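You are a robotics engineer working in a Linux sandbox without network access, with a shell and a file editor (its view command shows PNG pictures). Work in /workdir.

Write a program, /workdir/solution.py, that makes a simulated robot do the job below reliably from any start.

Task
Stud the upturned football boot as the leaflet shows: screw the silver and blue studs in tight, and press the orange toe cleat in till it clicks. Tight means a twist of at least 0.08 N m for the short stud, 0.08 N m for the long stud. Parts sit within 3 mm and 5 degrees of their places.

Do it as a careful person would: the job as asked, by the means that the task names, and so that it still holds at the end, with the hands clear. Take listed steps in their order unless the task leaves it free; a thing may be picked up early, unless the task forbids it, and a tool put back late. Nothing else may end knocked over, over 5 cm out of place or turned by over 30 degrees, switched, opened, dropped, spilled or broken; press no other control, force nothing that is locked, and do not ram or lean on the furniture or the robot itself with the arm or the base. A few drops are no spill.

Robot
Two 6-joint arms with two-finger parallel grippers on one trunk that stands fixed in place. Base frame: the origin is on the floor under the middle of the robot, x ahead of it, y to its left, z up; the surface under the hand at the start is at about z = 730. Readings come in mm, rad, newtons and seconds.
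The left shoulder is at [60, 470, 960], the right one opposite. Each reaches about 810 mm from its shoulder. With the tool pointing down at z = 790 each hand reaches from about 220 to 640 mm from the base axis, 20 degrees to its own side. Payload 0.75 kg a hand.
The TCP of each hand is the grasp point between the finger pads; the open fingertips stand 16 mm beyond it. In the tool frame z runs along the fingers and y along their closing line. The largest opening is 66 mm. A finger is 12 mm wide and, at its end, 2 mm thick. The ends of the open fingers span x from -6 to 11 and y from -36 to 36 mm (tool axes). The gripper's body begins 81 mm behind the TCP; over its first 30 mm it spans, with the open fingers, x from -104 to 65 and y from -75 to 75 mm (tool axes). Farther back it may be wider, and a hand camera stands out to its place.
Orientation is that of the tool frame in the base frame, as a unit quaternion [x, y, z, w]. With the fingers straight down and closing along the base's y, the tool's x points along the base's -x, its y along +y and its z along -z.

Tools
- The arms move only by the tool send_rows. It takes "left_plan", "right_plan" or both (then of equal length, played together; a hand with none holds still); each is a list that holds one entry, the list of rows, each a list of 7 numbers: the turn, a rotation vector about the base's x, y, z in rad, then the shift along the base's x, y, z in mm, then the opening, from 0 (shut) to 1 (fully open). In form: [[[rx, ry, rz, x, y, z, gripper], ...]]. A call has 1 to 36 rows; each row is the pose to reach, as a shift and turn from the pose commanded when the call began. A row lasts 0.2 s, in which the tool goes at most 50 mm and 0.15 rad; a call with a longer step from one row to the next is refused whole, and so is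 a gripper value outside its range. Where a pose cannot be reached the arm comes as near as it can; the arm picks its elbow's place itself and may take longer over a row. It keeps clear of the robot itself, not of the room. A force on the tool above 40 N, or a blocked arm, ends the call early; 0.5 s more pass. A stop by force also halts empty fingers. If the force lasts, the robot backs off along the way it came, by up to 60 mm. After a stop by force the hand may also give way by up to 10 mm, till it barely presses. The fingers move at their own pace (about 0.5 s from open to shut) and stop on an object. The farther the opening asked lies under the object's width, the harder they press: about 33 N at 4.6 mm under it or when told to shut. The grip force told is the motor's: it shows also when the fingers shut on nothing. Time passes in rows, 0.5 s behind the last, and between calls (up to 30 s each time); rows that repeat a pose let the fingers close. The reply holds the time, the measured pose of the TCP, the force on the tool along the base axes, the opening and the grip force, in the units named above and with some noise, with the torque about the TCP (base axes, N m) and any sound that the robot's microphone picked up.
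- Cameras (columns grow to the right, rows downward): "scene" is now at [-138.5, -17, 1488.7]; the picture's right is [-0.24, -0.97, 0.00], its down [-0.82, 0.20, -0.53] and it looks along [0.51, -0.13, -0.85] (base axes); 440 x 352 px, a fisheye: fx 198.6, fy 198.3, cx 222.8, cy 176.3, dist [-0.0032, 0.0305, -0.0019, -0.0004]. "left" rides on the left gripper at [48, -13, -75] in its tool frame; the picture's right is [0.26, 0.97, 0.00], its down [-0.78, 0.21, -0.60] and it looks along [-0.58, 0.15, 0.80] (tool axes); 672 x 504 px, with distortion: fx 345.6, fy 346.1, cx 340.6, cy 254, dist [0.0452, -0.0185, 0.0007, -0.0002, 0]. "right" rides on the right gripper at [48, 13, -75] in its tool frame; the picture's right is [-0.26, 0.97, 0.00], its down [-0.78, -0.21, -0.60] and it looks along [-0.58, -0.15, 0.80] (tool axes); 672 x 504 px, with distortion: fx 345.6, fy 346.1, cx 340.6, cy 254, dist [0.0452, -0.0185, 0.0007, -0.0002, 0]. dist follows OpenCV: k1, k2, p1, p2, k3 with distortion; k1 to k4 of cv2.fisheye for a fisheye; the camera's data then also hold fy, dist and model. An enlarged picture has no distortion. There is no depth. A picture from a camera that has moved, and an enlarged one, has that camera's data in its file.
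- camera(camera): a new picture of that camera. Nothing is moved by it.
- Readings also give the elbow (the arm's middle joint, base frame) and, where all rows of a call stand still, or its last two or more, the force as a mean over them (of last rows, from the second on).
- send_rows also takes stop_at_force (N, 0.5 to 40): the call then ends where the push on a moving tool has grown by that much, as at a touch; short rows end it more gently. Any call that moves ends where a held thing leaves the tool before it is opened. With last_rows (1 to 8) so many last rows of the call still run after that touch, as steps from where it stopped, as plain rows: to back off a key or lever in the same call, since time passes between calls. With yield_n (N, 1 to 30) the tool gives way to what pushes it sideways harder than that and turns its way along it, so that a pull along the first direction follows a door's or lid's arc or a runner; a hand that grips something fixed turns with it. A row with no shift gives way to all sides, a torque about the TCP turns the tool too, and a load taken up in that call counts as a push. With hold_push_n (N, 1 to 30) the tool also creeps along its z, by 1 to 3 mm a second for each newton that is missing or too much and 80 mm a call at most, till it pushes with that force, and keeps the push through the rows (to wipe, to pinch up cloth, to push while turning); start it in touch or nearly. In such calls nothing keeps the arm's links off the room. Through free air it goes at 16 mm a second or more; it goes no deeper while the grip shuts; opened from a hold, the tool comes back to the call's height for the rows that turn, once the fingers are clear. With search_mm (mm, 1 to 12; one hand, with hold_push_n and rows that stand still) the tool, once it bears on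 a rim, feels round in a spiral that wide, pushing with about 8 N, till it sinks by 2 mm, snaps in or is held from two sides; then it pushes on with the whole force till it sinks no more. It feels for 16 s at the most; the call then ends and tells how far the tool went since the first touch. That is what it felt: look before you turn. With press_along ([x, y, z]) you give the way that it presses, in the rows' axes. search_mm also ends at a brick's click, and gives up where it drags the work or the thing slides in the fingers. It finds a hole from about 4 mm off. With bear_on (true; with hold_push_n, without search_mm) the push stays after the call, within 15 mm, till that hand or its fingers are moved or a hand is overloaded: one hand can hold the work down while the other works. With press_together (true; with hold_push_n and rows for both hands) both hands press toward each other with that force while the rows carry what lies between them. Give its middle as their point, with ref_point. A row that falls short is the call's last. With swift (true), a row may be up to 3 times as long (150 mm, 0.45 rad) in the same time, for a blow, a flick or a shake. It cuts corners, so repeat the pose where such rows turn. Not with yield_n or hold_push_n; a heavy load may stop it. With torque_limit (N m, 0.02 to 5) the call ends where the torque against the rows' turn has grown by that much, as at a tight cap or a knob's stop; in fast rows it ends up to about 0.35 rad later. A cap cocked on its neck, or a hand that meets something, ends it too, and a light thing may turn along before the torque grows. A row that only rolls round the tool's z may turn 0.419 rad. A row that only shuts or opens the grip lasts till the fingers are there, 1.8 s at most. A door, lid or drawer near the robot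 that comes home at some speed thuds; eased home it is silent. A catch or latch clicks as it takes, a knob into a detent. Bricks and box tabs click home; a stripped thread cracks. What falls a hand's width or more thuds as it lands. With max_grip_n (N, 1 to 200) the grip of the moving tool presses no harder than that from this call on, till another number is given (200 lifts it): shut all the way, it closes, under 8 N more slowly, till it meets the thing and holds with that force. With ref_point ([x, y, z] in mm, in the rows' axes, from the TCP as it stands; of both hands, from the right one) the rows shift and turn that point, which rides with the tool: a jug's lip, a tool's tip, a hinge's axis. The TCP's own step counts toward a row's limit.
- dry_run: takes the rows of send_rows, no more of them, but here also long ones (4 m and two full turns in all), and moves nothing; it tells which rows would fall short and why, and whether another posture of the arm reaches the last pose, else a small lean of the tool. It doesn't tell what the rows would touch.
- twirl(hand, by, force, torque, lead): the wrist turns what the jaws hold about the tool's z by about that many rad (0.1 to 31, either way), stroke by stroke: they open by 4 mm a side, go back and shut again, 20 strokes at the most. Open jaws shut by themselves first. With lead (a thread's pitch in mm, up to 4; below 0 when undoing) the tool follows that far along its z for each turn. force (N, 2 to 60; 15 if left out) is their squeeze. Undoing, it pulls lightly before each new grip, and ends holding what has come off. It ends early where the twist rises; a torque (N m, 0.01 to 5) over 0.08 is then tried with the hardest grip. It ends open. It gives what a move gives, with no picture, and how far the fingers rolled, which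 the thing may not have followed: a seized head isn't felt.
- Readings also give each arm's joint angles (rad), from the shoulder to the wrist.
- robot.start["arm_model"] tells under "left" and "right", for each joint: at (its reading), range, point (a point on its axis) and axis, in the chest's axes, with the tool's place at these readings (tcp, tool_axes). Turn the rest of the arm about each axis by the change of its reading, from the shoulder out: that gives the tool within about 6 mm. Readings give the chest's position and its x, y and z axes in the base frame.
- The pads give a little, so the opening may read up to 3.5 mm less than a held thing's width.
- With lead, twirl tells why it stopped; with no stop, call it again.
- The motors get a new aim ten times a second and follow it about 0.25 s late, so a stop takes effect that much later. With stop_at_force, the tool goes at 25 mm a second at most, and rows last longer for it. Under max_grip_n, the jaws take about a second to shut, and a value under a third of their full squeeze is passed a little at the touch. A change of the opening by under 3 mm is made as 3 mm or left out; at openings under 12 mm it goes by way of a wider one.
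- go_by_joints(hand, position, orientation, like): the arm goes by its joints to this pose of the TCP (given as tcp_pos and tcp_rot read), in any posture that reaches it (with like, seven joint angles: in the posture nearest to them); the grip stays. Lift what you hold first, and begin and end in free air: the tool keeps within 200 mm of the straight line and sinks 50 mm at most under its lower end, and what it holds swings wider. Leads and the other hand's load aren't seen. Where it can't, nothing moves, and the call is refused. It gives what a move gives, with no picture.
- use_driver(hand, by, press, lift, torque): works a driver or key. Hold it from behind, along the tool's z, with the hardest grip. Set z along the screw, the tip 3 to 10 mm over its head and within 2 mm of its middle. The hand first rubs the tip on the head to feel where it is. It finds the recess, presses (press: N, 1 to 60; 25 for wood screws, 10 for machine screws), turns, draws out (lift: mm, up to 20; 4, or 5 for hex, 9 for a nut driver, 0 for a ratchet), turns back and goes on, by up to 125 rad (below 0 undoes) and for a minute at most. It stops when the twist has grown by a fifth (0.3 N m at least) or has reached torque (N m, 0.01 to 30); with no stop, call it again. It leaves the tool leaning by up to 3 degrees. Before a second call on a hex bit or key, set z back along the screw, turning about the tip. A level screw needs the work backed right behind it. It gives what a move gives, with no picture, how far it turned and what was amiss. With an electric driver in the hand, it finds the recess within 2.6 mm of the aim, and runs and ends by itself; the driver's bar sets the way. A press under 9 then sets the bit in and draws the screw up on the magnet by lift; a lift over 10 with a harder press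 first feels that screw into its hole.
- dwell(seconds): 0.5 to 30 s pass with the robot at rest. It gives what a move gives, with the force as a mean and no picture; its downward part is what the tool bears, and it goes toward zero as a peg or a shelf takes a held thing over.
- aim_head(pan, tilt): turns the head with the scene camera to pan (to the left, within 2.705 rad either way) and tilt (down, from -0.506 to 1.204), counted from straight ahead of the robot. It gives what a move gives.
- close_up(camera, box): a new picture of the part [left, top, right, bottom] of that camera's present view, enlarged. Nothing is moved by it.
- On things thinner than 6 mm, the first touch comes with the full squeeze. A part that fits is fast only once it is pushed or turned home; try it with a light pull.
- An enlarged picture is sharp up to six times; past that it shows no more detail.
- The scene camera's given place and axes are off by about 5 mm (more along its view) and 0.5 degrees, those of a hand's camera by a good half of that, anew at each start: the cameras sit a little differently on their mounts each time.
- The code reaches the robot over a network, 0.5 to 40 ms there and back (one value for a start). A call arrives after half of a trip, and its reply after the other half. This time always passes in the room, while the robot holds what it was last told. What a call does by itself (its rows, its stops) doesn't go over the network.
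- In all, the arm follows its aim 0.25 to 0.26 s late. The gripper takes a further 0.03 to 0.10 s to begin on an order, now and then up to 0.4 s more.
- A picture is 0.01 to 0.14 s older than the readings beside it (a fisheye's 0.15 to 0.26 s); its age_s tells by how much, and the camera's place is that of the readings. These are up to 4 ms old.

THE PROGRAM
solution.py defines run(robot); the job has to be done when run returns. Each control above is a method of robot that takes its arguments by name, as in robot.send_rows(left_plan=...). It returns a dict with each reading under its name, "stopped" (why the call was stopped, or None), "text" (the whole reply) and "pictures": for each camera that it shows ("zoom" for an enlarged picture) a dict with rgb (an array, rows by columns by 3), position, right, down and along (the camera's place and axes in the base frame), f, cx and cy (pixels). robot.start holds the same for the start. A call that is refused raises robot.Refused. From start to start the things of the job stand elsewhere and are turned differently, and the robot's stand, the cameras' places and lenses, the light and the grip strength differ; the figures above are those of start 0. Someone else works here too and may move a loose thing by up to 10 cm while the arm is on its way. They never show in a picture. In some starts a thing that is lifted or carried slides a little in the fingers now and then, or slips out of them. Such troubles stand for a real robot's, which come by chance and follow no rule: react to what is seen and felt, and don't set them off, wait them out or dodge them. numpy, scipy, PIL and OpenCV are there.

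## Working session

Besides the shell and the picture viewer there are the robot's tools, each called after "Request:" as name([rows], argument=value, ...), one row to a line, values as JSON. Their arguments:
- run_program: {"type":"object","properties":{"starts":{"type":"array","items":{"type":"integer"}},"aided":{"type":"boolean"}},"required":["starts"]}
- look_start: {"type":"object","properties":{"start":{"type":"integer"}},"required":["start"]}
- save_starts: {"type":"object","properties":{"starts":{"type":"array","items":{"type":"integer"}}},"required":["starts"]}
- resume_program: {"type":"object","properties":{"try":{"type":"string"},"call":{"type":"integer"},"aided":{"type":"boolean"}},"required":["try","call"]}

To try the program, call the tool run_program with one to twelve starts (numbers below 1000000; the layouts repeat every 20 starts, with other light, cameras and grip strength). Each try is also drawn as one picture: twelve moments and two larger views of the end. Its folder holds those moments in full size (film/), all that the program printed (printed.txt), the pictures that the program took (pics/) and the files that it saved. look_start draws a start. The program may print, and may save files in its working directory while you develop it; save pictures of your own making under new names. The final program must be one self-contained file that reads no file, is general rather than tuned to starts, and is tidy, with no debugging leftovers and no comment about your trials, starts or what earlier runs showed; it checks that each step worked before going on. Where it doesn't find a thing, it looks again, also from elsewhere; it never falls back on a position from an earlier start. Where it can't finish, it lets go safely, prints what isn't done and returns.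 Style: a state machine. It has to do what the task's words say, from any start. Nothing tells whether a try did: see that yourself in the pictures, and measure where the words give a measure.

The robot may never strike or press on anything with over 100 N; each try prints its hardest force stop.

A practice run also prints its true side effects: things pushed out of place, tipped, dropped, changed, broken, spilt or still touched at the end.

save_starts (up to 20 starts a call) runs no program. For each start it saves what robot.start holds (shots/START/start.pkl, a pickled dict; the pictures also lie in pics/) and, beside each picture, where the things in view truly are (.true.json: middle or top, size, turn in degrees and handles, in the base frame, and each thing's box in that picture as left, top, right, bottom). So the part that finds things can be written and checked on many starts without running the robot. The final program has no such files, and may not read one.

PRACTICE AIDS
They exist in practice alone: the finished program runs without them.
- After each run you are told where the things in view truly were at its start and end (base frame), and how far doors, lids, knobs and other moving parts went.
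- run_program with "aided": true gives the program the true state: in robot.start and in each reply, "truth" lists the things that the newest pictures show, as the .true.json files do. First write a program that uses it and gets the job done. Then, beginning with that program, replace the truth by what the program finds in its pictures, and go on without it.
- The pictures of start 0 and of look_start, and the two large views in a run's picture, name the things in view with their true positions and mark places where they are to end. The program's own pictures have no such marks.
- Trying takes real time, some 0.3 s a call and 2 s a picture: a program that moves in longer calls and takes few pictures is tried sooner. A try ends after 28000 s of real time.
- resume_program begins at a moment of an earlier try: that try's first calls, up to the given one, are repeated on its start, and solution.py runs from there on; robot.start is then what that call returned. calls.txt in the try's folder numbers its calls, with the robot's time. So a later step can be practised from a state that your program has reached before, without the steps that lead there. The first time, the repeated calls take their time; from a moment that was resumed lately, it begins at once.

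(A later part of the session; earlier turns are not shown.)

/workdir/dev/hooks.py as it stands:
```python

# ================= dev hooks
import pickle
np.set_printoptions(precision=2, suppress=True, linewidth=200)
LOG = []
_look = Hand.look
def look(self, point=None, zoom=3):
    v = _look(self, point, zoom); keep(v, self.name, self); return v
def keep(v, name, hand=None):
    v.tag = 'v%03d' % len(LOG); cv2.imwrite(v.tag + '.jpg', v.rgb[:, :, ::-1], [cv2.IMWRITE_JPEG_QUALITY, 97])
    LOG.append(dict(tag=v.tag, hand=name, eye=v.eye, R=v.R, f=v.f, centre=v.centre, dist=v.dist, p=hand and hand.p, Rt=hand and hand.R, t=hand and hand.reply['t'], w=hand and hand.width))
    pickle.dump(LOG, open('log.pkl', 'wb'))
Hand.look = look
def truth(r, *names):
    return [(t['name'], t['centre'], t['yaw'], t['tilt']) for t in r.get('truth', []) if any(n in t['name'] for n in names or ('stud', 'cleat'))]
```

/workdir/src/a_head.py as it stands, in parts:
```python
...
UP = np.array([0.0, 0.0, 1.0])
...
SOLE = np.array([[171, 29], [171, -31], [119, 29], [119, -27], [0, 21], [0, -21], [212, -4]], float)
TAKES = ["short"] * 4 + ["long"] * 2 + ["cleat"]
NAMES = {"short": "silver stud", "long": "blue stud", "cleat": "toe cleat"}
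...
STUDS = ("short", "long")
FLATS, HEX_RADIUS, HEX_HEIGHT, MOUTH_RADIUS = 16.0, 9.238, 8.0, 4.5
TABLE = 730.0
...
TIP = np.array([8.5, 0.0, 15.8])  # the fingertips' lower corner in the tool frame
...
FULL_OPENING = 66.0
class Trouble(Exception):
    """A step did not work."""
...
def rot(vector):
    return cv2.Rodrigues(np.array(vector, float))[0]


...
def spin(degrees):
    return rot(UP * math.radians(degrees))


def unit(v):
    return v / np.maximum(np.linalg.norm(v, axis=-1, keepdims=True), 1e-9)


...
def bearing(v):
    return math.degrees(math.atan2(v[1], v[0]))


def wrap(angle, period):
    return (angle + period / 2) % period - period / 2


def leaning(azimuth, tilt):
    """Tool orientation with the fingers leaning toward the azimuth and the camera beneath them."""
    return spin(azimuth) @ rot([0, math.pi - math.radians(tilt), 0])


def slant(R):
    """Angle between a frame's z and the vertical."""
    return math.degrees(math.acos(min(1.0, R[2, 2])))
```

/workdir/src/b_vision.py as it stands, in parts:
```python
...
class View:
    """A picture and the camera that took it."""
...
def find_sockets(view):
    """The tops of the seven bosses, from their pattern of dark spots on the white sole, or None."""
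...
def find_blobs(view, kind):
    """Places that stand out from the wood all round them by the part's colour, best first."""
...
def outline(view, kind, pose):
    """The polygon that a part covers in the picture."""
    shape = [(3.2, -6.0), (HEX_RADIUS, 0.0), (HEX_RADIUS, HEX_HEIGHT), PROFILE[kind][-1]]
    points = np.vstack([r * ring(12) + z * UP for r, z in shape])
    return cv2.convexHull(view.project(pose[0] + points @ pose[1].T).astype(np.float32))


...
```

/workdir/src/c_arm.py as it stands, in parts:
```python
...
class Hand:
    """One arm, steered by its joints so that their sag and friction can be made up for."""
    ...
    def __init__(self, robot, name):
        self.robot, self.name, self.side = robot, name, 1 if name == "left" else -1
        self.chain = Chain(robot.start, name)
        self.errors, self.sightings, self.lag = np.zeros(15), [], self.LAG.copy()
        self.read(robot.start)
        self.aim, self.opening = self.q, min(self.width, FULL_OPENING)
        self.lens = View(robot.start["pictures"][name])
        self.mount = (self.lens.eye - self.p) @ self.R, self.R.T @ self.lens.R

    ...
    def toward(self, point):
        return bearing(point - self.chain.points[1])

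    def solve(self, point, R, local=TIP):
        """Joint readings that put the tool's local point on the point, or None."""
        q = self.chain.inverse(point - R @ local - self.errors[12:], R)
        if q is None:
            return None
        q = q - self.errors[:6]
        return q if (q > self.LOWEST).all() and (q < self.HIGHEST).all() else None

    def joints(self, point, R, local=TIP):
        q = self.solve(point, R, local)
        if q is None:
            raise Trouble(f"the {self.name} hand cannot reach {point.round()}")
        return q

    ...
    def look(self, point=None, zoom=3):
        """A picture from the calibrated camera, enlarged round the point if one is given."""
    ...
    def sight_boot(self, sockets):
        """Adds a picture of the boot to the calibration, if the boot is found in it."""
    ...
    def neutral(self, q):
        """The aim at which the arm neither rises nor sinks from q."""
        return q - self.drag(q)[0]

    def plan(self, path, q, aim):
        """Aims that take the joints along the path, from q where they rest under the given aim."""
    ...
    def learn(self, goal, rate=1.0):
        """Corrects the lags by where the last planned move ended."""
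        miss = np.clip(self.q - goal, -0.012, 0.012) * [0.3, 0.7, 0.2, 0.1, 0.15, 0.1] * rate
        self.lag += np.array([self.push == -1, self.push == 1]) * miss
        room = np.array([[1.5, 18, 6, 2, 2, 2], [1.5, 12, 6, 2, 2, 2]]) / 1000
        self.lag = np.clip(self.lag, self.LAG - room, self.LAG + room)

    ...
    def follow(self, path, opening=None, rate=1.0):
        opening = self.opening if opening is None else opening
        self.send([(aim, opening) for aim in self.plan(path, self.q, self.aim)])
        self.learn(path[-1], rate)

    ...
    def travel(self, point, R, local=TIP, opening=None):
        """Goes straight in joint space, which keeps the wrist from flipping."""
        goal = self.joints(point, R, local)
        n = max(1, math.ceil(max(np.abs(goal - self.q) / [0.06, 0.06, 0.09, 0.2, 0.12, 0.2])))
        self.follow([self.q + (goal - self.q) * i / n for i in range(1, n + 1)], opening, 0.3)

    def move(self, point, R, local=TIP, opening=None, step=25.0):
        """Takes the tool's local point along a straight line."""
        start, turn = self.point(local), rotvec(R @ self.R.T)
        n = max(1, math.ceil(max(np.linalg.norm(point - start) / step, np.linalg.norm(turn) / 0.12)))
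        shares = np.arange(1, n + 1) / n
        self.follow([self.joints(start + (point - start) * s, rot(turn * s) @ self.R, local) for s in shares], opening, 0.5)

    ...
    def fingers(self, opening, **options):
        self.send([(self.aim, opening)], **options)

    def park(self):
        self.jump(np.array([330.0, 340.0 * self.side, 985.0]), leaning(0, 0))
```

```bash
cd /workdir; cat > src/d_job.py <<'EOF'
# ---------------------------------------------------------------- the job

# Looks at the boot for calibration: azimuth from the arm's own, tilt, roll and the camera's distance.
CALIBRATION = [(0, 25, 0, 220), (0, 35, -20, 220), (-30, 35, -40, 230), (-45, 35, -40, 190), (-40, 35, 30, 230),
               (0, 20, 20, 190), (30, 35, 40, 230), (45, 25, 40, 250), (45, 35, 0, 190)]
# Points on the outside of the gripper's body and camera, in the tool frame.
BODY = np.array([(x, y, z) for x in (-104, -60, -20, 20, 65) for y in (-75, -25, 25, 75) for z in (-81, -120)], float)
STEEPEST = 52  # with more tilt the camera comes down on the rack
GRIP_HEIGHT = 2.2  # of the fingertips over a part's shoulder
LOOSE = 28.0  # an opening that clears the hexagon's corners and the boss
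ENTRY = 5.4  # the gap under a part that has just met its socket
PITCH = 1.0
STROKE = 60.0
ATTEMPTS = 6


def hover(point, R):
    """A place from which the hand comes down on the point, clear of studs in the sole."""
    return point + 55 * UP - 45 * np.cross(R[:, 1], UP)


def comfort(hand, stops):
    """How far the arm keeps from its limits and singular postures at the (point, R) stops."""
    least = math.inf
    for point, R in stops:
        q = hand.solve(point, R)
        if q is None:
            return -math.inf
        least = min(least, 1.5 - q[1], q[2] - 0.25, 3.2 - abs(q[3]), q[4], 3.2 - abs(q[5]))
    return least


def measure(view, kind, pose, radius, yaws=(0,), spread=(4, 4, 4, 0.06, 0.06, 0.2), cover=None):
    """The part's pose near the expected one, or None if the picture does not show it there."""
    score, pose = seek_part(view, kind, pose[0], [pose[1] @ spin(yaw) for yaw in yaws], radius, cover)
    share, pose = fit_part(view, kind, pose, spread, cover)
    return pose if score > 0.2 and share > 0.45 else None


def any_yaw(kind):
    return np.arange(-30, 30, 7.5) if kind in STUDS else (0,)


class Job:
    """The state machine: each state does one step, checks it and returns the next state."""

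    def __init__(self, robot):
        self.robot = robot
        self.hands = [Hand(robot, "left"), Hand(robot, "right")]
        self.hand = self.hands[0]  # the one at work; the other is parked
        self.sockets = None
        self.todo = list(range(len(SOLE)))
        self.standing = set()  # sockets that may have a part in them which is not fast yet
        self.part = None  # pose of the part to be picked
        self.source = None  # the socket that it waits in, if any
        self.target = None  # the socket that it is carried to
        self.grasp = self.approach = None  # tool orientations for taking it and for setting it in
        self.held = None  # its pose in the tool frame
        self.failures = 0

    @property
    def kind(self):
        return TAKES[self.todo[0]]

    def run(self):
        state = self.find_boot
        while state:
            try:
                state = state()
            except (Trouble, self.robot.Refused) as trouble:
                print(f"{state.__name__}: {trouble}")
                self.failures += 1
                state = self.recover if self.failures < ATTEMPTS else self.give_up

    # ---- states

    def find_boot(self):
        for hand in self.hands:
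            hand.park()
        for view in self.boot_views():
            self.sockets = find_sockets(view)
            if self.sockets is not None:
                return self.calibrate
        raise Trouble("the boot is not to be seen")

    def calibrate(self):
        middle = self.sockets.mean(0)
        for hand in self.hands:
            self.use(hand)
            for azimuth, tilt, roll, distance in CALIBRATION:
                R = leaning(hand.toward(middle) + hand.side * azimuth, tilt) @ spin(hand.side * roll)
                eye = middle - distance * R @ hand.mount[1] @ unit(np.array([0, -0.25, 1]))
                if hand.solve(eye, R, hand.mount[0]) is not None:
                    hand.travel(eye, R, hand.mount[0], FULL_OPENING)
                    hand.sight_boot(self.sockets)
            if (hand.misfit < 5).sum() < 5:
                raise Trouble(f"the {hand.name} hand has too few good pictures of the boot")
        return self.choose

    def choose(self):
        if not self.todo:
            return self.finish
        if self.todo[0] in self.standing:
            return self.screw if self.kind in STUDS else self.press
        return self.take_over if self.standing else self.find_part

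    def find_part(self):
        self.source = None
        for hand, point in self.viewpoints():
            self.use(hand)
            hand.travel(point, leaning(0, 0), opening=FULL_OPENING)
            view = hand.look()
            blobs = [blob for blob in find_blobs(view, self.kind) if self.in_play(blob, view)]
            for blob in sorted(blobs[:6], key=lambda blob: blob[0]):
                self.part = self.recognise(blob)
                if self.part and self.plan_grasp():
                    return self.pick
        raise Trouble(f"no {NAMES[self.kind]} found that can be picked up")

    def take_over(self):
        """Hands a stud that waits in a nearer socket over to the arm that reaches its own."""
        self.source = next(iter(self.standing))
        self.part = self.inspect(self.source, self.stance(self.todo[0])[0])
        if not self.plan_grasp():
            raise Trouble("the waiting stud cannot be taken on")
        return self.pick

    def pick(self):
        hand, R = self.hand, self.grasp
        hand.travel(self.way_in(self.part[0], R), R, opening=LOOSE + 4)
        for height, radius in ((32, 10), (13, 5)):
            hand.move(self.part[0] + height * UP, R)
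            self.part = self.see_part(self.part, radius, any_yaw(self.kind))
        grip = self.part[0] + GRIP_HEIGHT * UP
        hand.settle(grip + 8 * UP, R, across=2, height=4)
        hand.move(grip + UP, R, step=5)
        hand.settle(grip, R, height=1)
        self.shut()
        self.held = (self.part[0] - hand.p) @ hand.R, hand.R.T @ self.part[1]
        self.standing.discard(self.source)
        hand.move(hand.point() + 25 * UP, hand.R, step=5)
        self.see_held(5)
        hand.move(self.way_in(self.part[0], R), R)
        return self.insert

    def insert(self):
        hand, top = self.hand, self.sockets[self.target]
        hand.travel(hover(top, self.approach), self.approach)
        self.see_held(5)
        hand.move(top + 24 * UP, self.upright(), self.held[0], step=15)
        for height, across in ((14, 2.0), (9, 0.9), (7.5, 0.6)):
            hand.settle(top + height * UP, self.upright(), self.held[0], across, across + 0.5)
            view, pose = self.see_held(4)
            boss = measure(view, "boss", (top, np.eye(3)), 3, spread=(1, 1, 0.5, 0.01, 0.01, 0.01),
                           cover=outline(view, self.kind, pose))
            top = boss[0] if boss else top
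        hand.settle(top + 7.5 * UP, self.upright(), self.held[0], 0.7, 1.2)
        hand.follow([hand.joints(top + (ENTRY - 5) * UP, self.upright(), self.held[0])], rate=0)
        _, pose = self.see_held(4)
        self.check_in_socket(pose, top)
        self.standing.add(self.target)
        self.let_go()
        self.check_in_socket(self.see_part(pose, 3), top)
        self.withdraw()
        return self.choose

    def screw(self):
        socket = self.todo[0]
        hand, tilt = self.stance(socket)
        pose = self.inspect(socket, hand)
        top, last = self.sockets[socket], hand.toward(self.sockets[socket]) - STROKE / 2
        for _ in range(20):
            gap = pose[0][2] - top[2]
            first = last + 45 + wrap(bearing(pose[1][:, 0]) - last - 45, STROKE)
            grip = pose[0] + GRIP_HEIGHT * UP
            hand.move(grip + UP, leaning(first, tilt), step=6)
            if gap > 0.9:
                strokes = min(10, math.ceil((gap - 0.8) / PITCH * 360 / STROKE))
                pose = self.run_down(pose, first, last, tilt, strokes)
                continue
            pose, tight = self.tighten(pose, first, last, tilt)
            if tight:
                return self.tick_off
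        raise Trouble("the stud does not come tight")

    def press(self):
        return self.tick_off

    def tick_off(self):
        self.standing.discard(self.todo.pop(0))
        self.failures = 0
        self.withdraw()
        return self.choose

    def recover(self):
        hand = self.hand
        if self.held and not self.gripping():
            self.held = None
        if not self.held:
            self.let_go()
        self.withdraw()
        if self.sockets is None:
            return self.find_boot
        if self.held:
            return self.insert
        return self.choose

    def give_up(self):
        print("Not done:", ", ".join(NAMES[TAKES[socket]] for socket in self.todo))
        return None

    def finish(self):
        self.hand.park()
        print("The boot is studded.")
        return None

    # ---- looking

    def scene(self, pan=0.0):
        self.robot.aim_head(pan=pan, tilt=0.75)
        return View(self.robot.close_up(camera="scene", box=[140, 112, 300, 240])["pictures"]["zoom"])

    def boot_views(self):
        for pan in (0.0, 0.3, -0.3):
            yield self.scene(pan)
        for hand in self.hands:
            self.use(hand)
            hand.travel(np.array([380.0, 100.0 * hand.side, 1010.0]), leaning(-20 * hand.side, 10))
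            yield hand.look()

    def viewpoints(self):
        """Hands and places to look from: over what the head sees, then all over the bench."""
        self.hand.park()
        view = self.scene()
        spots = [blob for blob in find_blobs(view, self.kind) if self.in_play(blob, view)][:4]
        spots += [np.array([x, y, 0.0]) for y in (280, -280, 100, -100) for x in (560, 400)]
        for spot in spots:
            hand = self.hands[0 if spot[1] > 0 else 1]
            for back in (0.2, 0.3, 0.4):
                point = spot + back * (hand.chain.points[1] - spot) * [1, 0.3, 0]
                point[2] = self.sockets[0, 2] + 70
                if comfort(hand, [(point, leaning(0, 0))]) > 0.3:
                    yield hand, point
                    break

    def in_play(self, blob, view):
        """Whether a blob is within an arm's reach and not a piece of the boot."""
        reach = min(np.linalg.norm(blob - hand.chain.points[1]) for hand in self.hands)
        sight = blob + np.outer(np.linspace(0, 1, 60), view.eye - blob)
        return reach < 740 and self.boot_distance(sight[sight[:, 2] > TABLE + 55]) > 0

    def boot_distance(self, points):
        """Least distance of the points from a box round the boot and its studs."""
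        heel = self.sockets[4:6].mean(0)
        along = unit(self.sockets[:2].mean(0) - heel)
        local = (points - heel) @ np.column_stack([along, np.cross(UP, along), UP])
        return np.linalg.norm(local - np.clip(local, [-42, -50, -200], [245, 50, 20]), axis=1).min()

    def recognise(self, blob):
        """The pose of the part that a blob is, or None."""
        view = self.hand.look(blob, 5)
        sight = blob - view.eye
        tries = [seek_part(view, self.kind, view.eye + sight * (z - view.eye[2]) / sight[2] - 8 * UP,
                           [spin(yaw) for yaw in any_yaw(self.kind)], 10) for z in TABLE + np.array([14, 28, 42])]
        score, pose = max(tries, key=lambda t: t[0])
        share, pose = fit_part(view, self.kind, pose, (10, 10, 10, 0.1, 0.1, 0.2))
        return pose if score > 0.3 and share > 0.55 else None

    def see_part(self, pose, radius, yaws=(0,)):
        view = self.hand.look(pose[0] + 4 * UP)
        pose = measure(view, self.kind, pose, radius, yaws)
        if not pose:
            raise Trouble(f"the {NAMES[self.kind]} is not where it was")
        return pose

    def see_held(self, radius):
        """Measures anew how the part sits in the fingers."""
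        hand = self.hand
        expected = hand.point(self.held[0]), hand.R @ self.held[1]
        view = hand.look(expected[0] - 2 * UP)
        pose = measure(view, self.kind, expected, radius) if self.gripping() else None
        if not pose:
            raise Trouble(f"the {NAMES[self.kind]} is not in the fingers as it was")
        self.held = (pose[0] - hand.p) @ hand.R, hand.R.T @ pose[1]
        return view, pose

    def inspect(self, socket, hand):
        """Brings the hand over a socket and measures the part in it."""
        self.use(hand)
        top = self.sockets[socket]
        R = leaning(hand.toward(top), self.stance(socket, [hand])[1])
        hand.travel(hover(top, R), R, opening=LOOSE)
        hand.move(top + 28 * UP, R)
        pose = measure(hand.look(top + 6 * UP), self.kind, (top + 3 * UP, np.eye(3)), 5, any_yaw(self.kind))
        if not pose:
            self.standing.discard(socket)
            raise Trouble("the socket is empty")
        self.check_in_socket(pose, top)
        return pose

    def check_in_socket(self, pose, top):
        offset = pose[0] - top
        if math.hypot(*offset[:2]) > 1.5 or offset[2] > ENTRY + 1.2 or slant(pose[1]) > 4:
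            raise Trouble(f"the {NAMES[self.kind]} does not sit in its socket")

    def gripping(self):
        return self.hand.opening < 1 and FLATS - 3 < self.hand.width < 2 * HEX_RADIUS

    # ---- planning

    def stance(self, socket, hands=None):
        """The hand and the tilt that make a whole stroke round the socket most easily."""
        top = self.sockets[socket]

        def ease(choice):
            hand, tilt = choice
            return comfort(hand, [(top + 6 * UP, leaning(hand.toward(top) + a, tilt)) for a in (-35, 0, 35)])

        return max(((hand, tilt) for hand in hands or self.hands for tilt in range(28, STEEPEST, 3)), key=ease)

    def way_in(self, point, R):
        above = hover(point, R)
        above[2] = self.sockets[0, 2] + 60
        return above

    def plan_grasp(self):
        """Chooses how to take the part and where to: its own socket, or else one to wait in."""
        hand, (point, turn) = self.hand, self.part
        step = STROKE if self.kind in STUDS else 20
        first = hand.toward(point) + wrap(bearing(turn[:, 0]) - hand.toward(point), step)
        azimuths = [first + a for a in np.arange(-60, 61, step)]

        def taking(R):
            clear = self.source is not None or self.boot_distance(point + (BODY - TIP) @ R.T) > 5
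            stops = [(point, R), (point + 30 * UP, R), (self.way_in(point, R), R)]
            return comfort(hand, stops) if clear else -math.inf

        for socket in (s for s in self.todo if TAKES[s] == self.kind and s not in self.standing):
            top, options = self.sockets[socket], []
            for tilt in range(28, STEEPEST + 1, 3):
                take = max(((taking(leaning(a, tilt)), a) for a in azimuths))
                turns = [leaning(hand.toward(top) + a, tilt) for a in (0, -15, 15)]
                give = max((comfort(hand, [(top + 6 * UP, R), (top + 26 * UP, R), (hover(top, R), R)]), i)
                           for i, R in enumerate(turns))
                options.append((min(take[0], give[0]), leaning(take[1], tilt), turns[give[1]]))
            ease, self.grasp, self.approach = max(options, key=lambda option: option[0])
            if ease > 0.15:
                self.target = socket
                return True
        return False

    def upright(self):
        """The orientation near the planned one in which the held part stands upright."""
        axis = self.approach @ self.held[1][:, 2]
        return rot(unit(np.cross(axis, UP)) * math.acos(min(1.0, axis[2]))) @ self.approach

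    # ---- handling

    def use(self, hand):
        if hand is not self.hand:
            self.hand.park()
            self.hand = hand

    def shut(self):
        self.hand.fingers(0.0)
        if not self.gripping():
            raise Trouble(f"the fingers shut to {self.hand.width} mm, not on the {NAMES[self.kind]}")

    def let_go(self):
        hand = self.hand
        rest = hand.neutral(hand.q)
        hand.send([(rest, hand.opening), (rest, max(hand.opening, LOOSE))])
        self.held = None

    def withdraw(self):
        hand = self.hand
        if hand.point()[2] < self.sockets[0, 2] + 45:
            hand.move(hand.point() + 22 * UP, hand.R, step=11)
            hand.move(self.way_in(hand.point(), hand.R), hand.R)

    def arc(self, point, first, last, tilt, lift=0.0):
        """Joint path on which the fingertips stay at the point while the hand swings round it."""
        shares = np.linspace(0, 1, math.ceil(abs(last - first) / 7.6) + 1)[1:]
        return [self.hand.joints(point + lift * math.sin(math.pi * s) * UP, leaning(first + (last - first) * s, tilt))
                for s in shares]

    def run_down(self, pose, first, last, tilt, strokes):
        """Screws the stud in by so many strokes of gripping, swinging, opening and swinging back."""
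        hand, grip = self.hand, pose[0] + GRIP_HEIGHT * UP
        for _ in range(strokes):
            hand.settle(grip, leaning(first, tilt), across=1.8, height=1.6)
            turn = self.arc(hand.point(), first, last, tilt)
            grip = grip - UP * PITCH * (first - last) / 360
            first = last + STROKE
            back = self.arc(grip, last, first, tilt, 2.0)
            rest = hand.neutral(turn[-1])
            hand.send([(aim, 0.0) for aim in [hand.aim, *hand.plan(turn, hand.q, hand.aim), rest]]
                      + [(aim, LOOSE) for aim in [rest, *hand.plan(back, turn[-1], rest)]])
            hand.learn(back[-1], 0.4)
        return self.see_part((grip - GRIP_HEIGHT * UP, spin(first)), 3, any_yaw(self.kind))

    def tighten(self, pose, first, last, tilt):
        """One stroke in short steps. A stud that stays behind and spreads the fingers is tight."""
        hand = self.hand
        hand.settle(pose[0] + GRIP_HEIGHT * UP, leaning(first, tilt), across=1.5, height=1.0)
        self.shut()
        point, width = hand.point(), hand.width
        stops = np.linspace(first, last, math.ceil((first - last) / 21) + 1)
        for start, end in zip(stops, stops[1:]):
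            hand.follow(self.arc(point, start, end, tilt), rate=0)
            if hand.width > width + 0.5:
                break
        spread, azimuth = hand.width > width + 0.5, bearing(np.cross(hand.R[:, 1], UP))
        self.let_go()
        pose = self.see_part((pose[0], spin(end)), 3, any_yaw(self.kind))
        return pose, spread and abs(wrap(bearing(pose[1][:, 0]) - azimuth, STROKE)) > 3


def run(robot):
    Job(robot).run()
EOF
python - <<'EOF'
s=open('/workdir/src/c_arm.py').read()
s=s.replace("self.errors, self.sightings, self.lag = np.zeros(15), [], self.LAG.copy()","self.errors, self.sightings, self.misfit = np.zeros(15), [], np.zeros(0)\n        self.lag, self.push = self.LAG.copy(), np.zeros(6)")
open('/workdir/src/c_arm.py','w').write(s)
EOF
cat >> dev/hooks.py <<'EOF'
OUT = open('trace.txt', 'w')
def say(*a): print(*a, file=OUT, flush=True)
def desc(pose): return pose and '%s yaw %.1f lean %s' % (pose[0].round(2), bearing(pose[1][:, 0]), np.degrees(pose[1][:2, 2]).round(1))
JOB = []
if 'Job' in globals():
    def traced(name):
        f = getattr(Job, name)
        def g(self):
            JOB[:] = [self]; say('== %s todo %s %s t%.0f' % (name, self.todo[:1], self.hand.name, max(h.reply['t'] for h in self.hands))); return f(self)
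        g.__name__ = name; setattr(Job, name, g)
    STATES = 'find_boot calibrate find_part take_over pick insert screw press recover give_up finish put_down'.split()
    _scene = Job.scene
    def scene(self, pan=0.0):
        v = _scene(self, pan); keep(v, 'scene'); return v
    Job.scene = scene
    _seek, _fit = seek_part, fit_part
    SC = [0]
    def seek_part(*a, **k):
        r = _seek(*a, **k); SC.append(r[0]); return r
    def fit_part(view, kind, pose, spread, cover=None):
        share, pose = _fit(view, kind, pose, spread, cover); J = JOB[0]; h = J.hand
        near = min(J.sockets, key=lambda s: np.linalg.norm(s - pose[0]))
        say('   ', view.tag, kind, 'score %.2f share %.2f' % (max(SC), share), desc(pose), '| K-S', (h.point() - pose[0]).round(1), 'S-B', (pose[0] - near).round(2) if np.linalg.norm(pose[0] - near) < 30 else '', 'w', h.width); SC[:] = [0]
        LOG[-1].setdefault('fits', []).append((kind, pose)); return share, pose
    _plan = Job.plan_grasp
    def plan_grasp(self):
        r = _plan(self); f = lambda R: 'az %.0f tilt %.0f' % (bearing(np.cross(R[:, 1], UP)), math.degrees(math.acos(-R[2, 2])))
        say('    plan', r, self.target, *((f(self.grasp), f(self.approach)) if r else ())); return r
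    Job.plan_grasp = plan_grasp
    _settle = Hand.settle
    def settle(self, point, R, local=TIP, across=1.2, height=1.2):
        n = len(DATA); e0 = self.point(local) - point
        try: _settle(self, point, R, local, across, height)
        finally: say('      settle', e0.round(1), len(DATA) - n, (self.point(local) - point).round(1), (self.lag[:, 1:3]*1e3).round(0).ravel())
    Hand.settle = settle
    DATA = []; _read = Hand.read
    def read(self, reply):
        new = reply is not getattr(self, 'reply', None); _read(self, reply)
        if not new: return
        notes = [l for l in reply.get('text', '').split('\n') if not l.startswith(('t:', 'left_', 'right_', 'chest', 'head', 'left joints allow', 'right joints allow', 'stops so far'))]
        if notes and hasattr(self, 'aim'): say('    !! t%.1f' % reply['t'], notes, 'K', self.point().round(0), 'w', self.width, 'f', reply[self.name + '_ft_force'])
    Hand.read = read
    _send = Hand.send
    def send(self, steps, **k):
        try: _send(self, steps, **k)
        finally: DATA.append(dict(hand=self.name, t=self.reply['t'], q=self.q, aim=self.aim, f=self.reply[self.name + '_ft_force'], m=self.reply[self.name + '_moment'], w=self.width, K=self.point(), ff=self.reply[self.name + '_finger_force']))
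    Hand.send = send
    def run(robot):
        for n in STATES:
            if hasattr(Job, n): traced(n)
        try: Job(robot).run()
        finally:
            pickle.dump(DATA, open('data.pkl', 'wb')); pickle.dump(LOG, open('log.pkl', 'wb')); pickle.dump({k: v for k, v in robot.start.items() if k != 'pictures'}, open('start.pkl', 'wb'))
            for h in JOB[0].hands: say(h.name, np.degrees(h.errors[:6]).round(1), h.errors[6:9].round(1), h.errors[12:].round(1), h.misfit.round(1))
EOF
cat > dev/noscrew.py <<'EOF'
def screw(self): return self.tick_off
Job.screw = screw
EOF
dev/mk noscrew
```

```text
(no output)
```

Request:
run_program(starts=[0], aided=true)

```text
start 0: the program ran to its end; ended at 391 s after 455 calls; force stops 0; side effects: none; picture: runs/014_start0/film.png
truly, at the start (base frame, mm): short stud middle [485.0, 255.0, 754.0], turned -90.0 degrees; short stud middle [533.0, 255.0, 754.0], turned -90.0 degrees; short stud middle [581.0, 255.0, 754.0], turned -90.0 degrees; short stud middle [629.0, 255.0, 754.0], turned -90.0 degrees; new footbed middle [572.0, -760.0, 748.0], turned 0.0 degrees
truly, at the end (base frame, mm): short stud middle [586.0, -52.0, 867.0], turned -89.0 degrees; short stud middle [530.0, 0.0, 867.0], turned -61.0 degrees; toe cleat middle [553.0, -93.0, 863.0], turned -53.0 degrees; flaking footbed middle [597.0, -530.0, 732.0], turned 0.0 degrees; laces middle [382.0, 675.0, 739.0], turned -2.0 degrees; brush middle [257.0, 675.0, 741.0], turned 2.0 degrees
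insert: the left hand does not get to [595. -51. 859.]
insert: the left hand does not get to [595.   1. 860.]
The boot is studded.
```

```bash
cd /workdir; cat runs/014_start0/trace.txt | cut -c1-200 | head -150
```

```text
== find_boot todo [0] left t0
== calibrate todo [0] left t3
== find_part todo [0] right t47
    v021 short score 0.68 share 0.89 [492.55 255.92 744.54] yaw 0.2 lean [-0.1 -0. ] | K-S [-87.5   9.3 177.7] S-B  w 66.0
    plan True 0 az -60 tilt 52 az -59 tilt 52
== pick todo [0] left t54
    v022 short score 0.65 share 0.83 [492.93 255.71 743.06] yaw 0.4 lean [-0.  -0.1] | K-S [-1.8  2.3 34.8] S-B  w 32.0
    v023 short score 0.61 share 0.85 [492.81 256.04 743.31] yaw 0.3 lean [ 0.1 -0. ] | K-S [-1.   1.3 13.9] S-B  w 32.0
      settle [-1.   1.3  3.7] 0 [-1.   1.3  3.7] [51. 18. -2.  1.]
      settle [1.  0.4 0.9] 0 [1.  0.4 0.9] [51. 18. -2.  1.]
    v024 short score 0.58 share 0.75 [493.61 256.43 766.88] yaw -0.2 lean [ 2.6 -0.1] | K-S [ 0.5 -0.5  2.2] S-B  w 14.8
== insert todo [0] left t65
    v025 short score 0.41 share 0.70 [570.26 -11.23 897.03] yaw 0.5 lean [ 2.9 -0.6] | K-S [ 0.4 -0.4  2.3] S-B  w 14.8
      settle [-0.5  1.2  4.5] 1 [ 0.7 -1.4  1.1] [53. 17.  4.  1.]
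    v026 short score 0.40 share 0.62 [595.17 -52.69 866.37] yaw 4.0 lean [-0.7 -0.5] | K-S [ 0.2 -0.7  2.3] S-B [ 0.75 -1.18 15.12] w 14.8
    v026 boss score 0.68 share 0.79 [594.73 -51.59 851.11] yaw -0.0 lean [-0. -0.] | K-S [ 0.6 -1.8 17.6] S-B [ 0.31 -0.08 -0.14] w 14.8
      settle [ 0.4 -1.1  6.3] 4 [-0.3 -0.5  0.2] [51. 17. 10.  1.]
    v027 short score 0.35 share 0.75 [594.43 -52.35 860.19] yaw 0.4 lean [-0.4  0.1] | K-S [ 0.2 -0.4  2.4] S-B [-0.   -0.85  8.94] w 14.8
    v027 boss score 0.81 share 0.90 [594.6  -51.59 851.06] yaw -0.0 lean [-0.1 -0.1] | K-S [ 0.1 -1.2 11.5] S-B [ 0.17 -0.08 -0.19] w 14.8
      settle [-0.2 -0.8  1.6] 12 [ 0.6 -0.7 -1.9] [68. 17. 18. -5.]
    v028 short score 0.50 share 0.73 [594.59 -51.15 856.51] yaw 0.1 lean [ 0.  -0.1] | K-S [ 0.9 -1.6  2.5] S-B [0.16 0.35 5.26] w 14.8
    v028 boss score 0.79 share 0.85 [594.66 -51.23 851.28] yaw 0.0 lean [-0.1 -0.1] | K-S [ 0.8 -1.5  7.7] S-B [0.23 0.27 0.04] w 14.8
      settle [-0.1  0.1 -2.3] 12 [ 1.  -2.1  9.9] [63. 18.  8. -5.]
== recover todo [0] left t91
== insert todo [0] left t93
    v029 short score 0.48 share 0.73 [570.38 -13.87 905.7 ] yaw 0.4 lean [-0.4  2. ] | K-S [ 0.4 -0.7  4.8] S-B  w 14.6
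      settle [ 0.8  0.1 11.5] 5 [-0.3  1.6  0.4] [48. 14.  7. -3.]
    v030 short score 0.45 share 0.74 [594.18 -50.01 865.65] yaw 0.3 lean [ 0.1 -0.1] | K-S [ 0.4 -0.8  4.8] S-B [-0.25  1.5  14.4 ] w 14.6
    v030 boss score 0.70 share 0.83 [594.47 -51.5  851.1 ] yaw -0.0 lean [-0.  -0.1] | K-S [ 0.1  0.7 19.3] S-B [ 0.04  0.   -0.15] w 14.6
      settle [-0.3  1.5  5.5] 1 [-0.2  0.5 -1. ] [48. 14. 12. -3.]
    v031 short score 0.45 share 0.73 [594.27 -51.01 859.07] yaw 0.3 lean [ 0.3 -0.2] | K-S [ 0.4 -0.8  4.8] S-B [-0.16  0.49  7.83] w 14.6
    v031 boss score 0.81 share 0.90 [594.62 -51.46 851.42] yaw -0.0 lean [ 0.  -0.1] | K-S [ 0.1 -0.4 12.4] S-B [0.2  0.04 0.17] w 14.6
      settle [-0.4  0.4  0.2] 0 [-0.4  0.4  0.2] [48. 14. 12. -3.]
    v032 short score 0.45 share 0.74 [594.28 -51.03 859.07] yaw 0.3 lean [ 0.3 -0.2] | K-S [ 0.4 -0.8  4.8] S-B [-0.15  0.47  7.82] w 14.6
    v032 boss score 0.81 share 0.91 [594.6  -51.44 851.38] yaw 0.0 lean [-0.  -0.1] | K-S [ 0.1 -0.4 12.5] S-B [0.17 0.06 0.13] w 14.6
      settle [-0.3  0.4  0.2] 0 [-0.3  0.4  0.2] [48. 14. 12. -3.]
    v033 short score 0.46 share 0.72 [594.85 -51.48 856.41] yaw 0.9 lean [ 0.1 -0.1] | K-S [ 0.6 -1.1  4.7] S-B [0.42 0.03 5.16] w 14.8
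    v034 short score 0.41 share 0.83 [594.21 -51.15 856.64] yaw 1.0 lean [ 0.  -0.1] | K-S [-0.1 -0.5  0.8] S-B [-0.21  0.36  5.4 ] w 27.8
== screw todo [0] left t104
== find_part todo [1] left t104
    v037 short score 0.68 share 0.91 [540.83 256.17 744.38] yaw 0.2 lean [-0.2 -0.1] | K-S [-60.8   8.  178.5] S-B  w 65.8
    plan True 1 az -60 tilt 46 az -33 tilt 46
== pick todo [1] left t109
    v038 short score 0.67 share 0.80 [541.1  256.01 743.52] yaw 0.3 lean [-0.2 -0.1] | K-S [ 1.3  1.  36.4] S-B  w 31.8
    v039 short score 0.67 share 0.78 [541.13 256.03 742.93] yaw 0.3 lean [-0.1 -0. ] | K-S [ 1.3  0.9 14.4] S-B  w 31.8
      settle [1.3 0.9 4.2] 2 [ 0.8  1.2 -0.1] [50. 14.  4. -4.]
      settle [-0.1  0.7  1.2] 1 [ 0.2  0.1 -0.2] [50. 14.  4. -4.]
    v040 short score 0.56 share 0.78 [539.33 255.84 767.24] yaw 0.3 lean [-0.4 -0.5] | K-S [ 0.2 -0.6  1.3] S-B  w 14.8
== insert todo [1] left t123
    v041 short score 0.45 share 0.77 [497.96 -28.4  905.3 ] yaw 27.3 lean [ 0.2 -0.3] | K-S [ 0.6 -0.5  1.4] S-B  w 14.8
      settle [-1.1 -0.9  9. ] 1 [ 0.9 -0.5  1.8] [53. 13.  8. -3.]
    v042 short score 0.55 share 0.80 [535.39 -52.21 866.95] yaw 27.4 lean [ 0.5 -0.3] | K-S [ 0.6 -0.5  1.4] S-B [ 0.97 -0.54 15.7 ] w 14.8
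    v042 boss score 0.75 share 0.73 [534.9  -51.37 850.39] yaw 0.0 lean [-0. -0.] | K-S [ 1.1 -1.4 18. ] S-B [ 0.47  0.29 -0.86] w 14.8
      settle [ 0.5 -0.8  7.6] 1 [ 0.3  0.5 -0.2] [53. 13.  6. -3.]
    v043 short score 0.55 share 0.78 [535.25 -50.84 859.17] yaw 27.5 lean [ 0.8 -0.6] | K-S [ 0.6 -0.5  1.4] S-B [0.83 0.82 7.93] w 14.8
    v043 boss score 0.83 share 0.91 [534.87 -51.58 851.21] yaw 0.0 lean [ 0.1 -0. ] | K-S [1.  0.2 9.4] S-B [ 0.44  0.09 -0.04] w 14.8
      settle [0.4 0.7 0.5] 9 [ 0.5 -0.   0.8] [45. 13.  3. -3.]
    v044 short score 0.52 share 0.76 [535.41 -51.66 859.02] yaw 26.9 lean [-0.2  0.1] | K-S [ 0.5 -0.5  1.9] S-B [0.98 0.   7.78] w 14.8
    v044 boss score 0.85 share 0.92 [534.56 -51.35 851.03] yaw -0.0 lean [0.1 0. ] | K-S [ 1.3 -0.8  9.9] S-B [ 0.14  0.32 -0.21] w 14.8
      settle [ 0.8 -0.3  0.5] 1 [-0.3  0.2 -1.1] [45. 13.  3. -3.]
    v045 short score 0.49 share 0.61 [535.17 -51.53 856.07] yaw 28.6 lean [-0.3 -0.6] | K-S [ 0.2 -0.5  2.1] S-B [0.74 0.14 4.82] w 14.8
    v046 short score 0.60 share 0.80 [534.48 -51.26 856.42] yaw 26.4 lean [-0.  -0.1] | K-S [ 0.1  0.2 -0.5] S-B [0.05 0.41 5.17] w 27.8
== screw todo [1] left t141
== find_part todo [2] left t141
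    v049 short score 0.68 share 0.86 [588.61 255.72 744.69] yaw 0.1 lean [-0.1  0.1] | K-S [-112.1    9.7  175.6] S-B  w 65.8
    plan True 2 az -60 tilt 46 az -26 tilt 46
== pick todo [2] left t146
    v050 short score 0.69 share 0.81 [589.4  256.14 744.27] yaw 0.3 lean [-0.2 -0. ] | K-S [-1.9 -0.3 28.2] S-B  w 31.8
    v051 short score 0.67 share 0.84 [589.31 256.48 743.49] yaw 0.2 lean [-0. -0.] | K-S [-0.7  0.3  9.4] S-B  w 31.8
      settle [-0.7  0.3 -0.8] 0 [-0.7  0.3 -0.8] [51. 14.  5. -4.]
      settle [ 0.5  0.3 -0.6] 0 [ 0.5  0.3 -0.6] [51. 14.  7. -4.]
    v052 short score 0.51 share 0.78 [588.43 256.96 766.28] yaw -0.2 lean [-0.3 -1.5] | K-S [ 0.  -0.4  1.1] S-B  w 14.8
== insert todo [2] left t158
    v053 short score 0.44 share 0.78 [552.47  20.55 903.67] yaw 33.6 lean [ 0.8 -1.3] | K-S [ 0.5 -0.4  1.3] S-B  w 14.8
      settle [-2.  -0.2  6.7] 1 [-0.1 -0.7  0.3] [51. 13.  9. -3.]
    v054 short score 0.45 share 0.62 [594.81  -0.18 865.37] yaw 36.3 lean [ 0.2 -0.8] | K-S [-0.2 -0.4  1.5] S-B [ 0.52 -0.67 14.13] w 14.8
    v054 boss score 0.70 share 0.77 [594.71   0.8  851.18] yaw 0.0 lean [ 0.  -0.1] | K-S [-0.1 -1.4 15.7] S-B [ 0.42  0.31 -0.07] w 14.8
      settle [ 0.1 -1.   5.2] 12 [-1.   0.7 -3.5] [54. 13.  4. -2.]
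== recover todo [2] left t172
== insert todo [2] left t174
    v055 short score 0.46 share 0.74 [554.05  21.18 901.19] yaw 34.0 lean [-0.4 -1.4] | K-S [-0.3 -0.1  1.5] S-B  w 14.8
      settle [-2.2  2.1  6.7] 2 [1.  0.2 1.8] [50. 14.  7. -2.]
    v056 short score 0.52 share 0.73 [595.29   0.71 866.97] yaw 33.8 lean [0.  0.2] | K-S [-0.3 -0.1  1.5] S-B [ 1.    0.21 15.72] w 14.8
    v056 boss score 0.64 share 0.69 [594.65   0.46 851.21] yaw 0.0 lean [-0.1 -0.1] | K-S [ 0.3  0.1 17.3] S-B [ 0.37 -0.03 -0.03] w 14.8
      settle [0.6 0.2 6.8] 1 [ 0.7 -0.3  0.7] [50. 14.  7. -2.]
    v057 short score 0.49 share 0.72 [595.38   0.16 860.91] yaw 34.1 lean [0.2 0.4] | K-S [-0.3 -0.1  1.5] S-B [ 1.09 -0.33  9.66] w 14.8
    v057 boss score 0.80 share 0.96 [594.42   0.65 851.09] yaw 0.0 lean [ 0.  -0.1] | K-S [ 0.7 -0.6 11.3] S-B [ 0.13  0.16 -0.16] w 14.8
      settle [ 1.  -0.5  2.3] 1 [ 0.2 -0.3 -0.6] [50. 14.  8. -2.]
    v058 short score 0.54 share 0.77 [594.5    0.39 858.01] yaw 34.1 lean [0.6 0.2] | K-S [-0.1 -0.2  1.5] S-B [ 0.21 -0.11  6.77] w 14.8
    v058 boss score 0.71 share 0.89 [594.25   0.7  851.44] yaw 0.0 lean [ 0.1 -0.2] | K-S [ 0.1 -0.5  8.1] S-B [-0.04  0.2   0.19] w 14.8
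      settle [ 0.2 -0.3 -0.9] 0 [ 0.2 -0.3 -0.9] [50. 14.  8. -2.]
    v059 short score 0.55 share 0.74 [594.68   0.65 856.44] yaw 34.0 lean [ 0.1 -0. ] | K-S [-0.  -0.2  1.5] S-B [0.39 0.15 5.19] w 14.8
    v060 short score 0.57 share 0.78 [594.31   0.77 856.6 ] yaw 34.1 lean [ 0.2 -0.1] | K-S [-0.2 -0.4  0.9] S-B [0.03 0.28 5.35] w 27.8
== screw todo [2] left t183
== find_part todo [3] left t183
    v063 short score 0.68 share 0.79 [636.64 255.89 744.87] yaw 0.2 lean [-0.1  0. ] | K-S [-118.9   10.6  176.9] S-B  w 65.8
    plan True 3 az -60 tilt 40 az -29 tilt 40
== pick todo [3] left t189
    v064 short score 0.68 share 0.82 [637.14 256.03 744.04] yaw 0.2 lean [-0.1 -0. ] | K-S [-1.8  0.8 34.1] S-B  w 31.8
    v065 short score 0.66 share 0.82 [637.09 256.7  743.71] yaw 0.2 lean [-0.  -0.1] | K-S [-0.7 -0.6 13.5] S-B  w 31.8
      settle [-0.7 -0.6  3.3] 0 [-0.7 -0.6  3.3] [52. 14.  4. -2.]
      settle [0.5 0.3 0.3] 0 [0.5 0.3 0.3] [52. 14.  5. -2.]
    v066 short score 0.57 share 0.79 [638.71 256.33 769.47] yaw -0.3 lean [-0.1 -0.4] | K-S [-0.  -0.1  1.8] S-B  w 14.8
== insert todo [3] left t200
    v067 short score 0.55 share 0.76 [496.55  22.16 902.02] yaw 30.3 lean [ 0.6 -0.5] | K-S [ 0.2 -0.2  1.8] S-B  w 14.8
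      settle [-1.4 -0.4  8.5] 1 [ 0.3 -0.9  0.6] [49. 14.  7. -3.]
    v068 short score 0.59 share 0.76 [538.58  -0.55 865.88] yaw 30.4 lean [ 0.3 -0.1] | K-S [ 0.2 -0.2  1.8] S-B [ 0.3  -0.89 14.63] w 14.8
    v068 boss score 0.76 share 0.76 [538.64   0.27 851.18] yaw -0.0 lean [-0. -0.] | K-S [ 0.2 -1.  16.5] S-B [ 0.35 -0.07 -0.07] w 14.8
      settle [-0.1 -0.8  5.7] 4 [0.2 0.6 0.4] [49. 14.  7. -3.]
    v069 short score 0.58 share 0.76 [538.85   0.87 860.57] yaw 30.5 lean [ 0.5 -0.5] | K-S [ 0.2 -0.2  1.8] S-B [0.56 0.52 9.32] w 14.8
    v069 boss score 0.79 share 0.78 [538.59   0.28 851.1 ] yaw -0.0 lean [-0.1 -0.1] | K-S [ 0.5  0.4 11.3] S-B [ 0.3  -0.06 -0.14] w 14.8
      settle [0.3 0.6 2. ] 7 [ 0.5 -0.  -0.7] [46. 14.  2. -2.]
    v070 short score 0.55 share 0.77 [538.56   0.58 857.79] yaw 30.1 lean [0.3 0.2] | K-S [ 0.8 -0.5  2. ] S-B [0.27 0.23 6.54] w 14.8
    v070 boss score 0.80 share 0.88 [538.73   0.56 850.9 ] yaw 0.0 lean [ 0.2 -0.2] | K-S [ 0.6 -0.5  8.9] S-B [ 0.44  0.22 -0.34] w 14.8
      settle [-0.2  0.  -0.6] 0 [-0.2  0.  -0.6] [46. 14.  2. -2.]
    v071 short score 0.55 share 0.74 [538.61   0.57 856.12] yaw 29.7 lean [ 0.2 -0.3] | K-S [ 0.9 -0.6  1.9] S-B [0.32 0.22 4.87] w 14.8
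    v072 short score 0.69 share 0.79 [538.32   0.36 856.25] yaw 29.5 lean [ 0.2 -0.2] | K-S [ 0.2 -1.3  1.3] S-B [0.03 0.01 5.01] w 27.8
== screw todo [3] left t218
== find_part todo [4] left t218
    v075 long score 0.77 share 0.89 [ 517.49 -214.64  743.51] yaw 0.1 lean [-0.1 -0.2] | K-S [-95.5 -18.7 180.3] S-B  w 66.0
    plan True 5 az 60 tilt 52 az 51 tilt 52
== pick todo [4] right t223
    v076 long score 0.73 share 0.78 [ 517.59 -214.55  742.99] yaw 0.1 lean [-0.1 -0.1] | K-S [-0.1 -3.9 32.3] S-B  w 32.0
    v077 long score 0.72 share 0.79 [ 517.26 -214.44  743.07] yaw 0.2 lean [ 0.  -0.1] | K-S [ 0.7 -2.1 13.9] S-B  w 32.0
      settle [ 0.7 -2.1  3.7] 3 [ 0.6 -0.3 -0.9] [52. 16.  1. -0.]
      settle [ 1.2 -0.6  2. ] 1 [ 0.6  0.4 -0. ] [52. 16.  1. -0.]
    v078 long score 0.68 share 0.60 [ 518.28 -215.27  768.04] yaw -2.2 lean [0.9 0.2] | K-S [0.7 1.1 1.4] S-B  w 14.8
== insert todo [4] right t238
    v079 long score 0.68 share 0.69 [511.55  82.15 897.53] yaw -9.1 lean [1.3 0. ] | K-S [0.9 0.9 1.5] S-B  w 14.8
      settle [-2.5 -1.9  2.9] 12 [-1.  -0.2 -0.4] [60. 19.  3. -3.]
    v080 long score 0.68 share 0.67 [543.77 120.18 864.68] yaw -8.6 lean [0.1 0.2] | K-S [ 0.1 -0.1  1.7] S-B [-0.2   0.82 13.44] w 14.8
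    v080 boss score 0.59 share 0.74 [544.16 118.85 851.69] yaw -0.0 lean [0.1 0.1] | K-S [-0.3  1.3 14.7] S-B [ 0.19 -0.51  0.44] w 14.8
      settle [-0.4  1.3  4. ] 9 [-0.1  0.8  0.5] [46. 20. -3. -3.]
    v081 long score 0.68 share 0.67 [544.22 119.82 860.96] yaw -9.2 lean [ 0.1 -0.2] | K-S [-0.1 -0.3  1.9] S-B [0.25 0.46 9.72] w 14.8
    v081 boss score 0.56 share 0.81 [543.71 119.36 851.59] yaw -0.0 lean [-0.   0.1] | K-S [ 0.4  0.2 11.3] S-B [-0.25 -0.    0.34] w 14.8
      settle [0.5 0.5 1.9] 12 [ 0.1 -0.4 -2.1] [41. 20. -4. -3.]
    v082 long score 0.61 share 0.66 [543.86 118.96 856.92] yaw -9.3 lean [0.3 0.3] | K-S [-0.2 -0.3  2. ] S-B [-0.11 -0.41  5.68] w 14.8
    v082 boss score 0.56 share 0.83 [543.89 119.05 851.76] yaw -0.0 lean [0.  0.1] | K-S [-0.2 -0.4  7.2] S-B [-0.08 -0.31  0.52] w 14.8
      settle [-0.  -0.1 -2.3] 2 [ 0.  -0.1 -0.9] [43. 20. -4. -3.]
    v083 long score 0.66 share 0.74 [544.46 119.28 856.55] yaw -9.3 lean [0.3 0.4] | K-S [-0.  -0.1  1.9] S-B [ 0.49 -0.08  5.31] w 14.8
    v084 long score 0.59 share 0.82 [544.34 119.26 856.95] yaw -9.2 lean [0.3 0.3] | K-S [-0.6 -0.6 -1.6] S-B [ 0.37 -0.1   5.7 ] w 27.8
== take_over todo [4] right t275
    v085 long score 0.77 share 0.86 [544.27 119.76 856.67] yaw -9.2 lean [ 0.  -0.1] | K-S [-1.5 -2.2 20.3] S-B [0.3  0.4  5.43] w 27.8
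    plan True 4 az -69 tilt 31 az -19 tilt 31
== pick todo [4] left t281
    v086 long score 0.81 share 0.85 [544.53 119.78 856.53] yaw -9.1 lean [ 0.  -0.2] | K-S [-1.7  1.2 30. ] S-B [0.56 0.42 5.29] w 31.8
    v087 long score 0.79 share 0.84 [544.29 119.84 856.32] yaw -9.1 lean [-0.  -0.3] | K-S [ 0.5 -0.3 12. ] S-B [0.33 0.48 5.08] w 31.8
      settle [ 0.5 -0.3  1.8] 0 [ 0.5 -0.3  1.8] [50. 14.  7. -4.]
      settle [ 0.6  0.1 -0.3] 0 [ 0.6  0.1 -0.3] [50. 14.  9. -5.]
    v088 long score 0.69 share 0.75 [545.69 119.89 881.83] yaw -9.9 lean [ 0.2 -0.1] | K-S [-0.1  0.1  0.4] S-B  w 14.8
```

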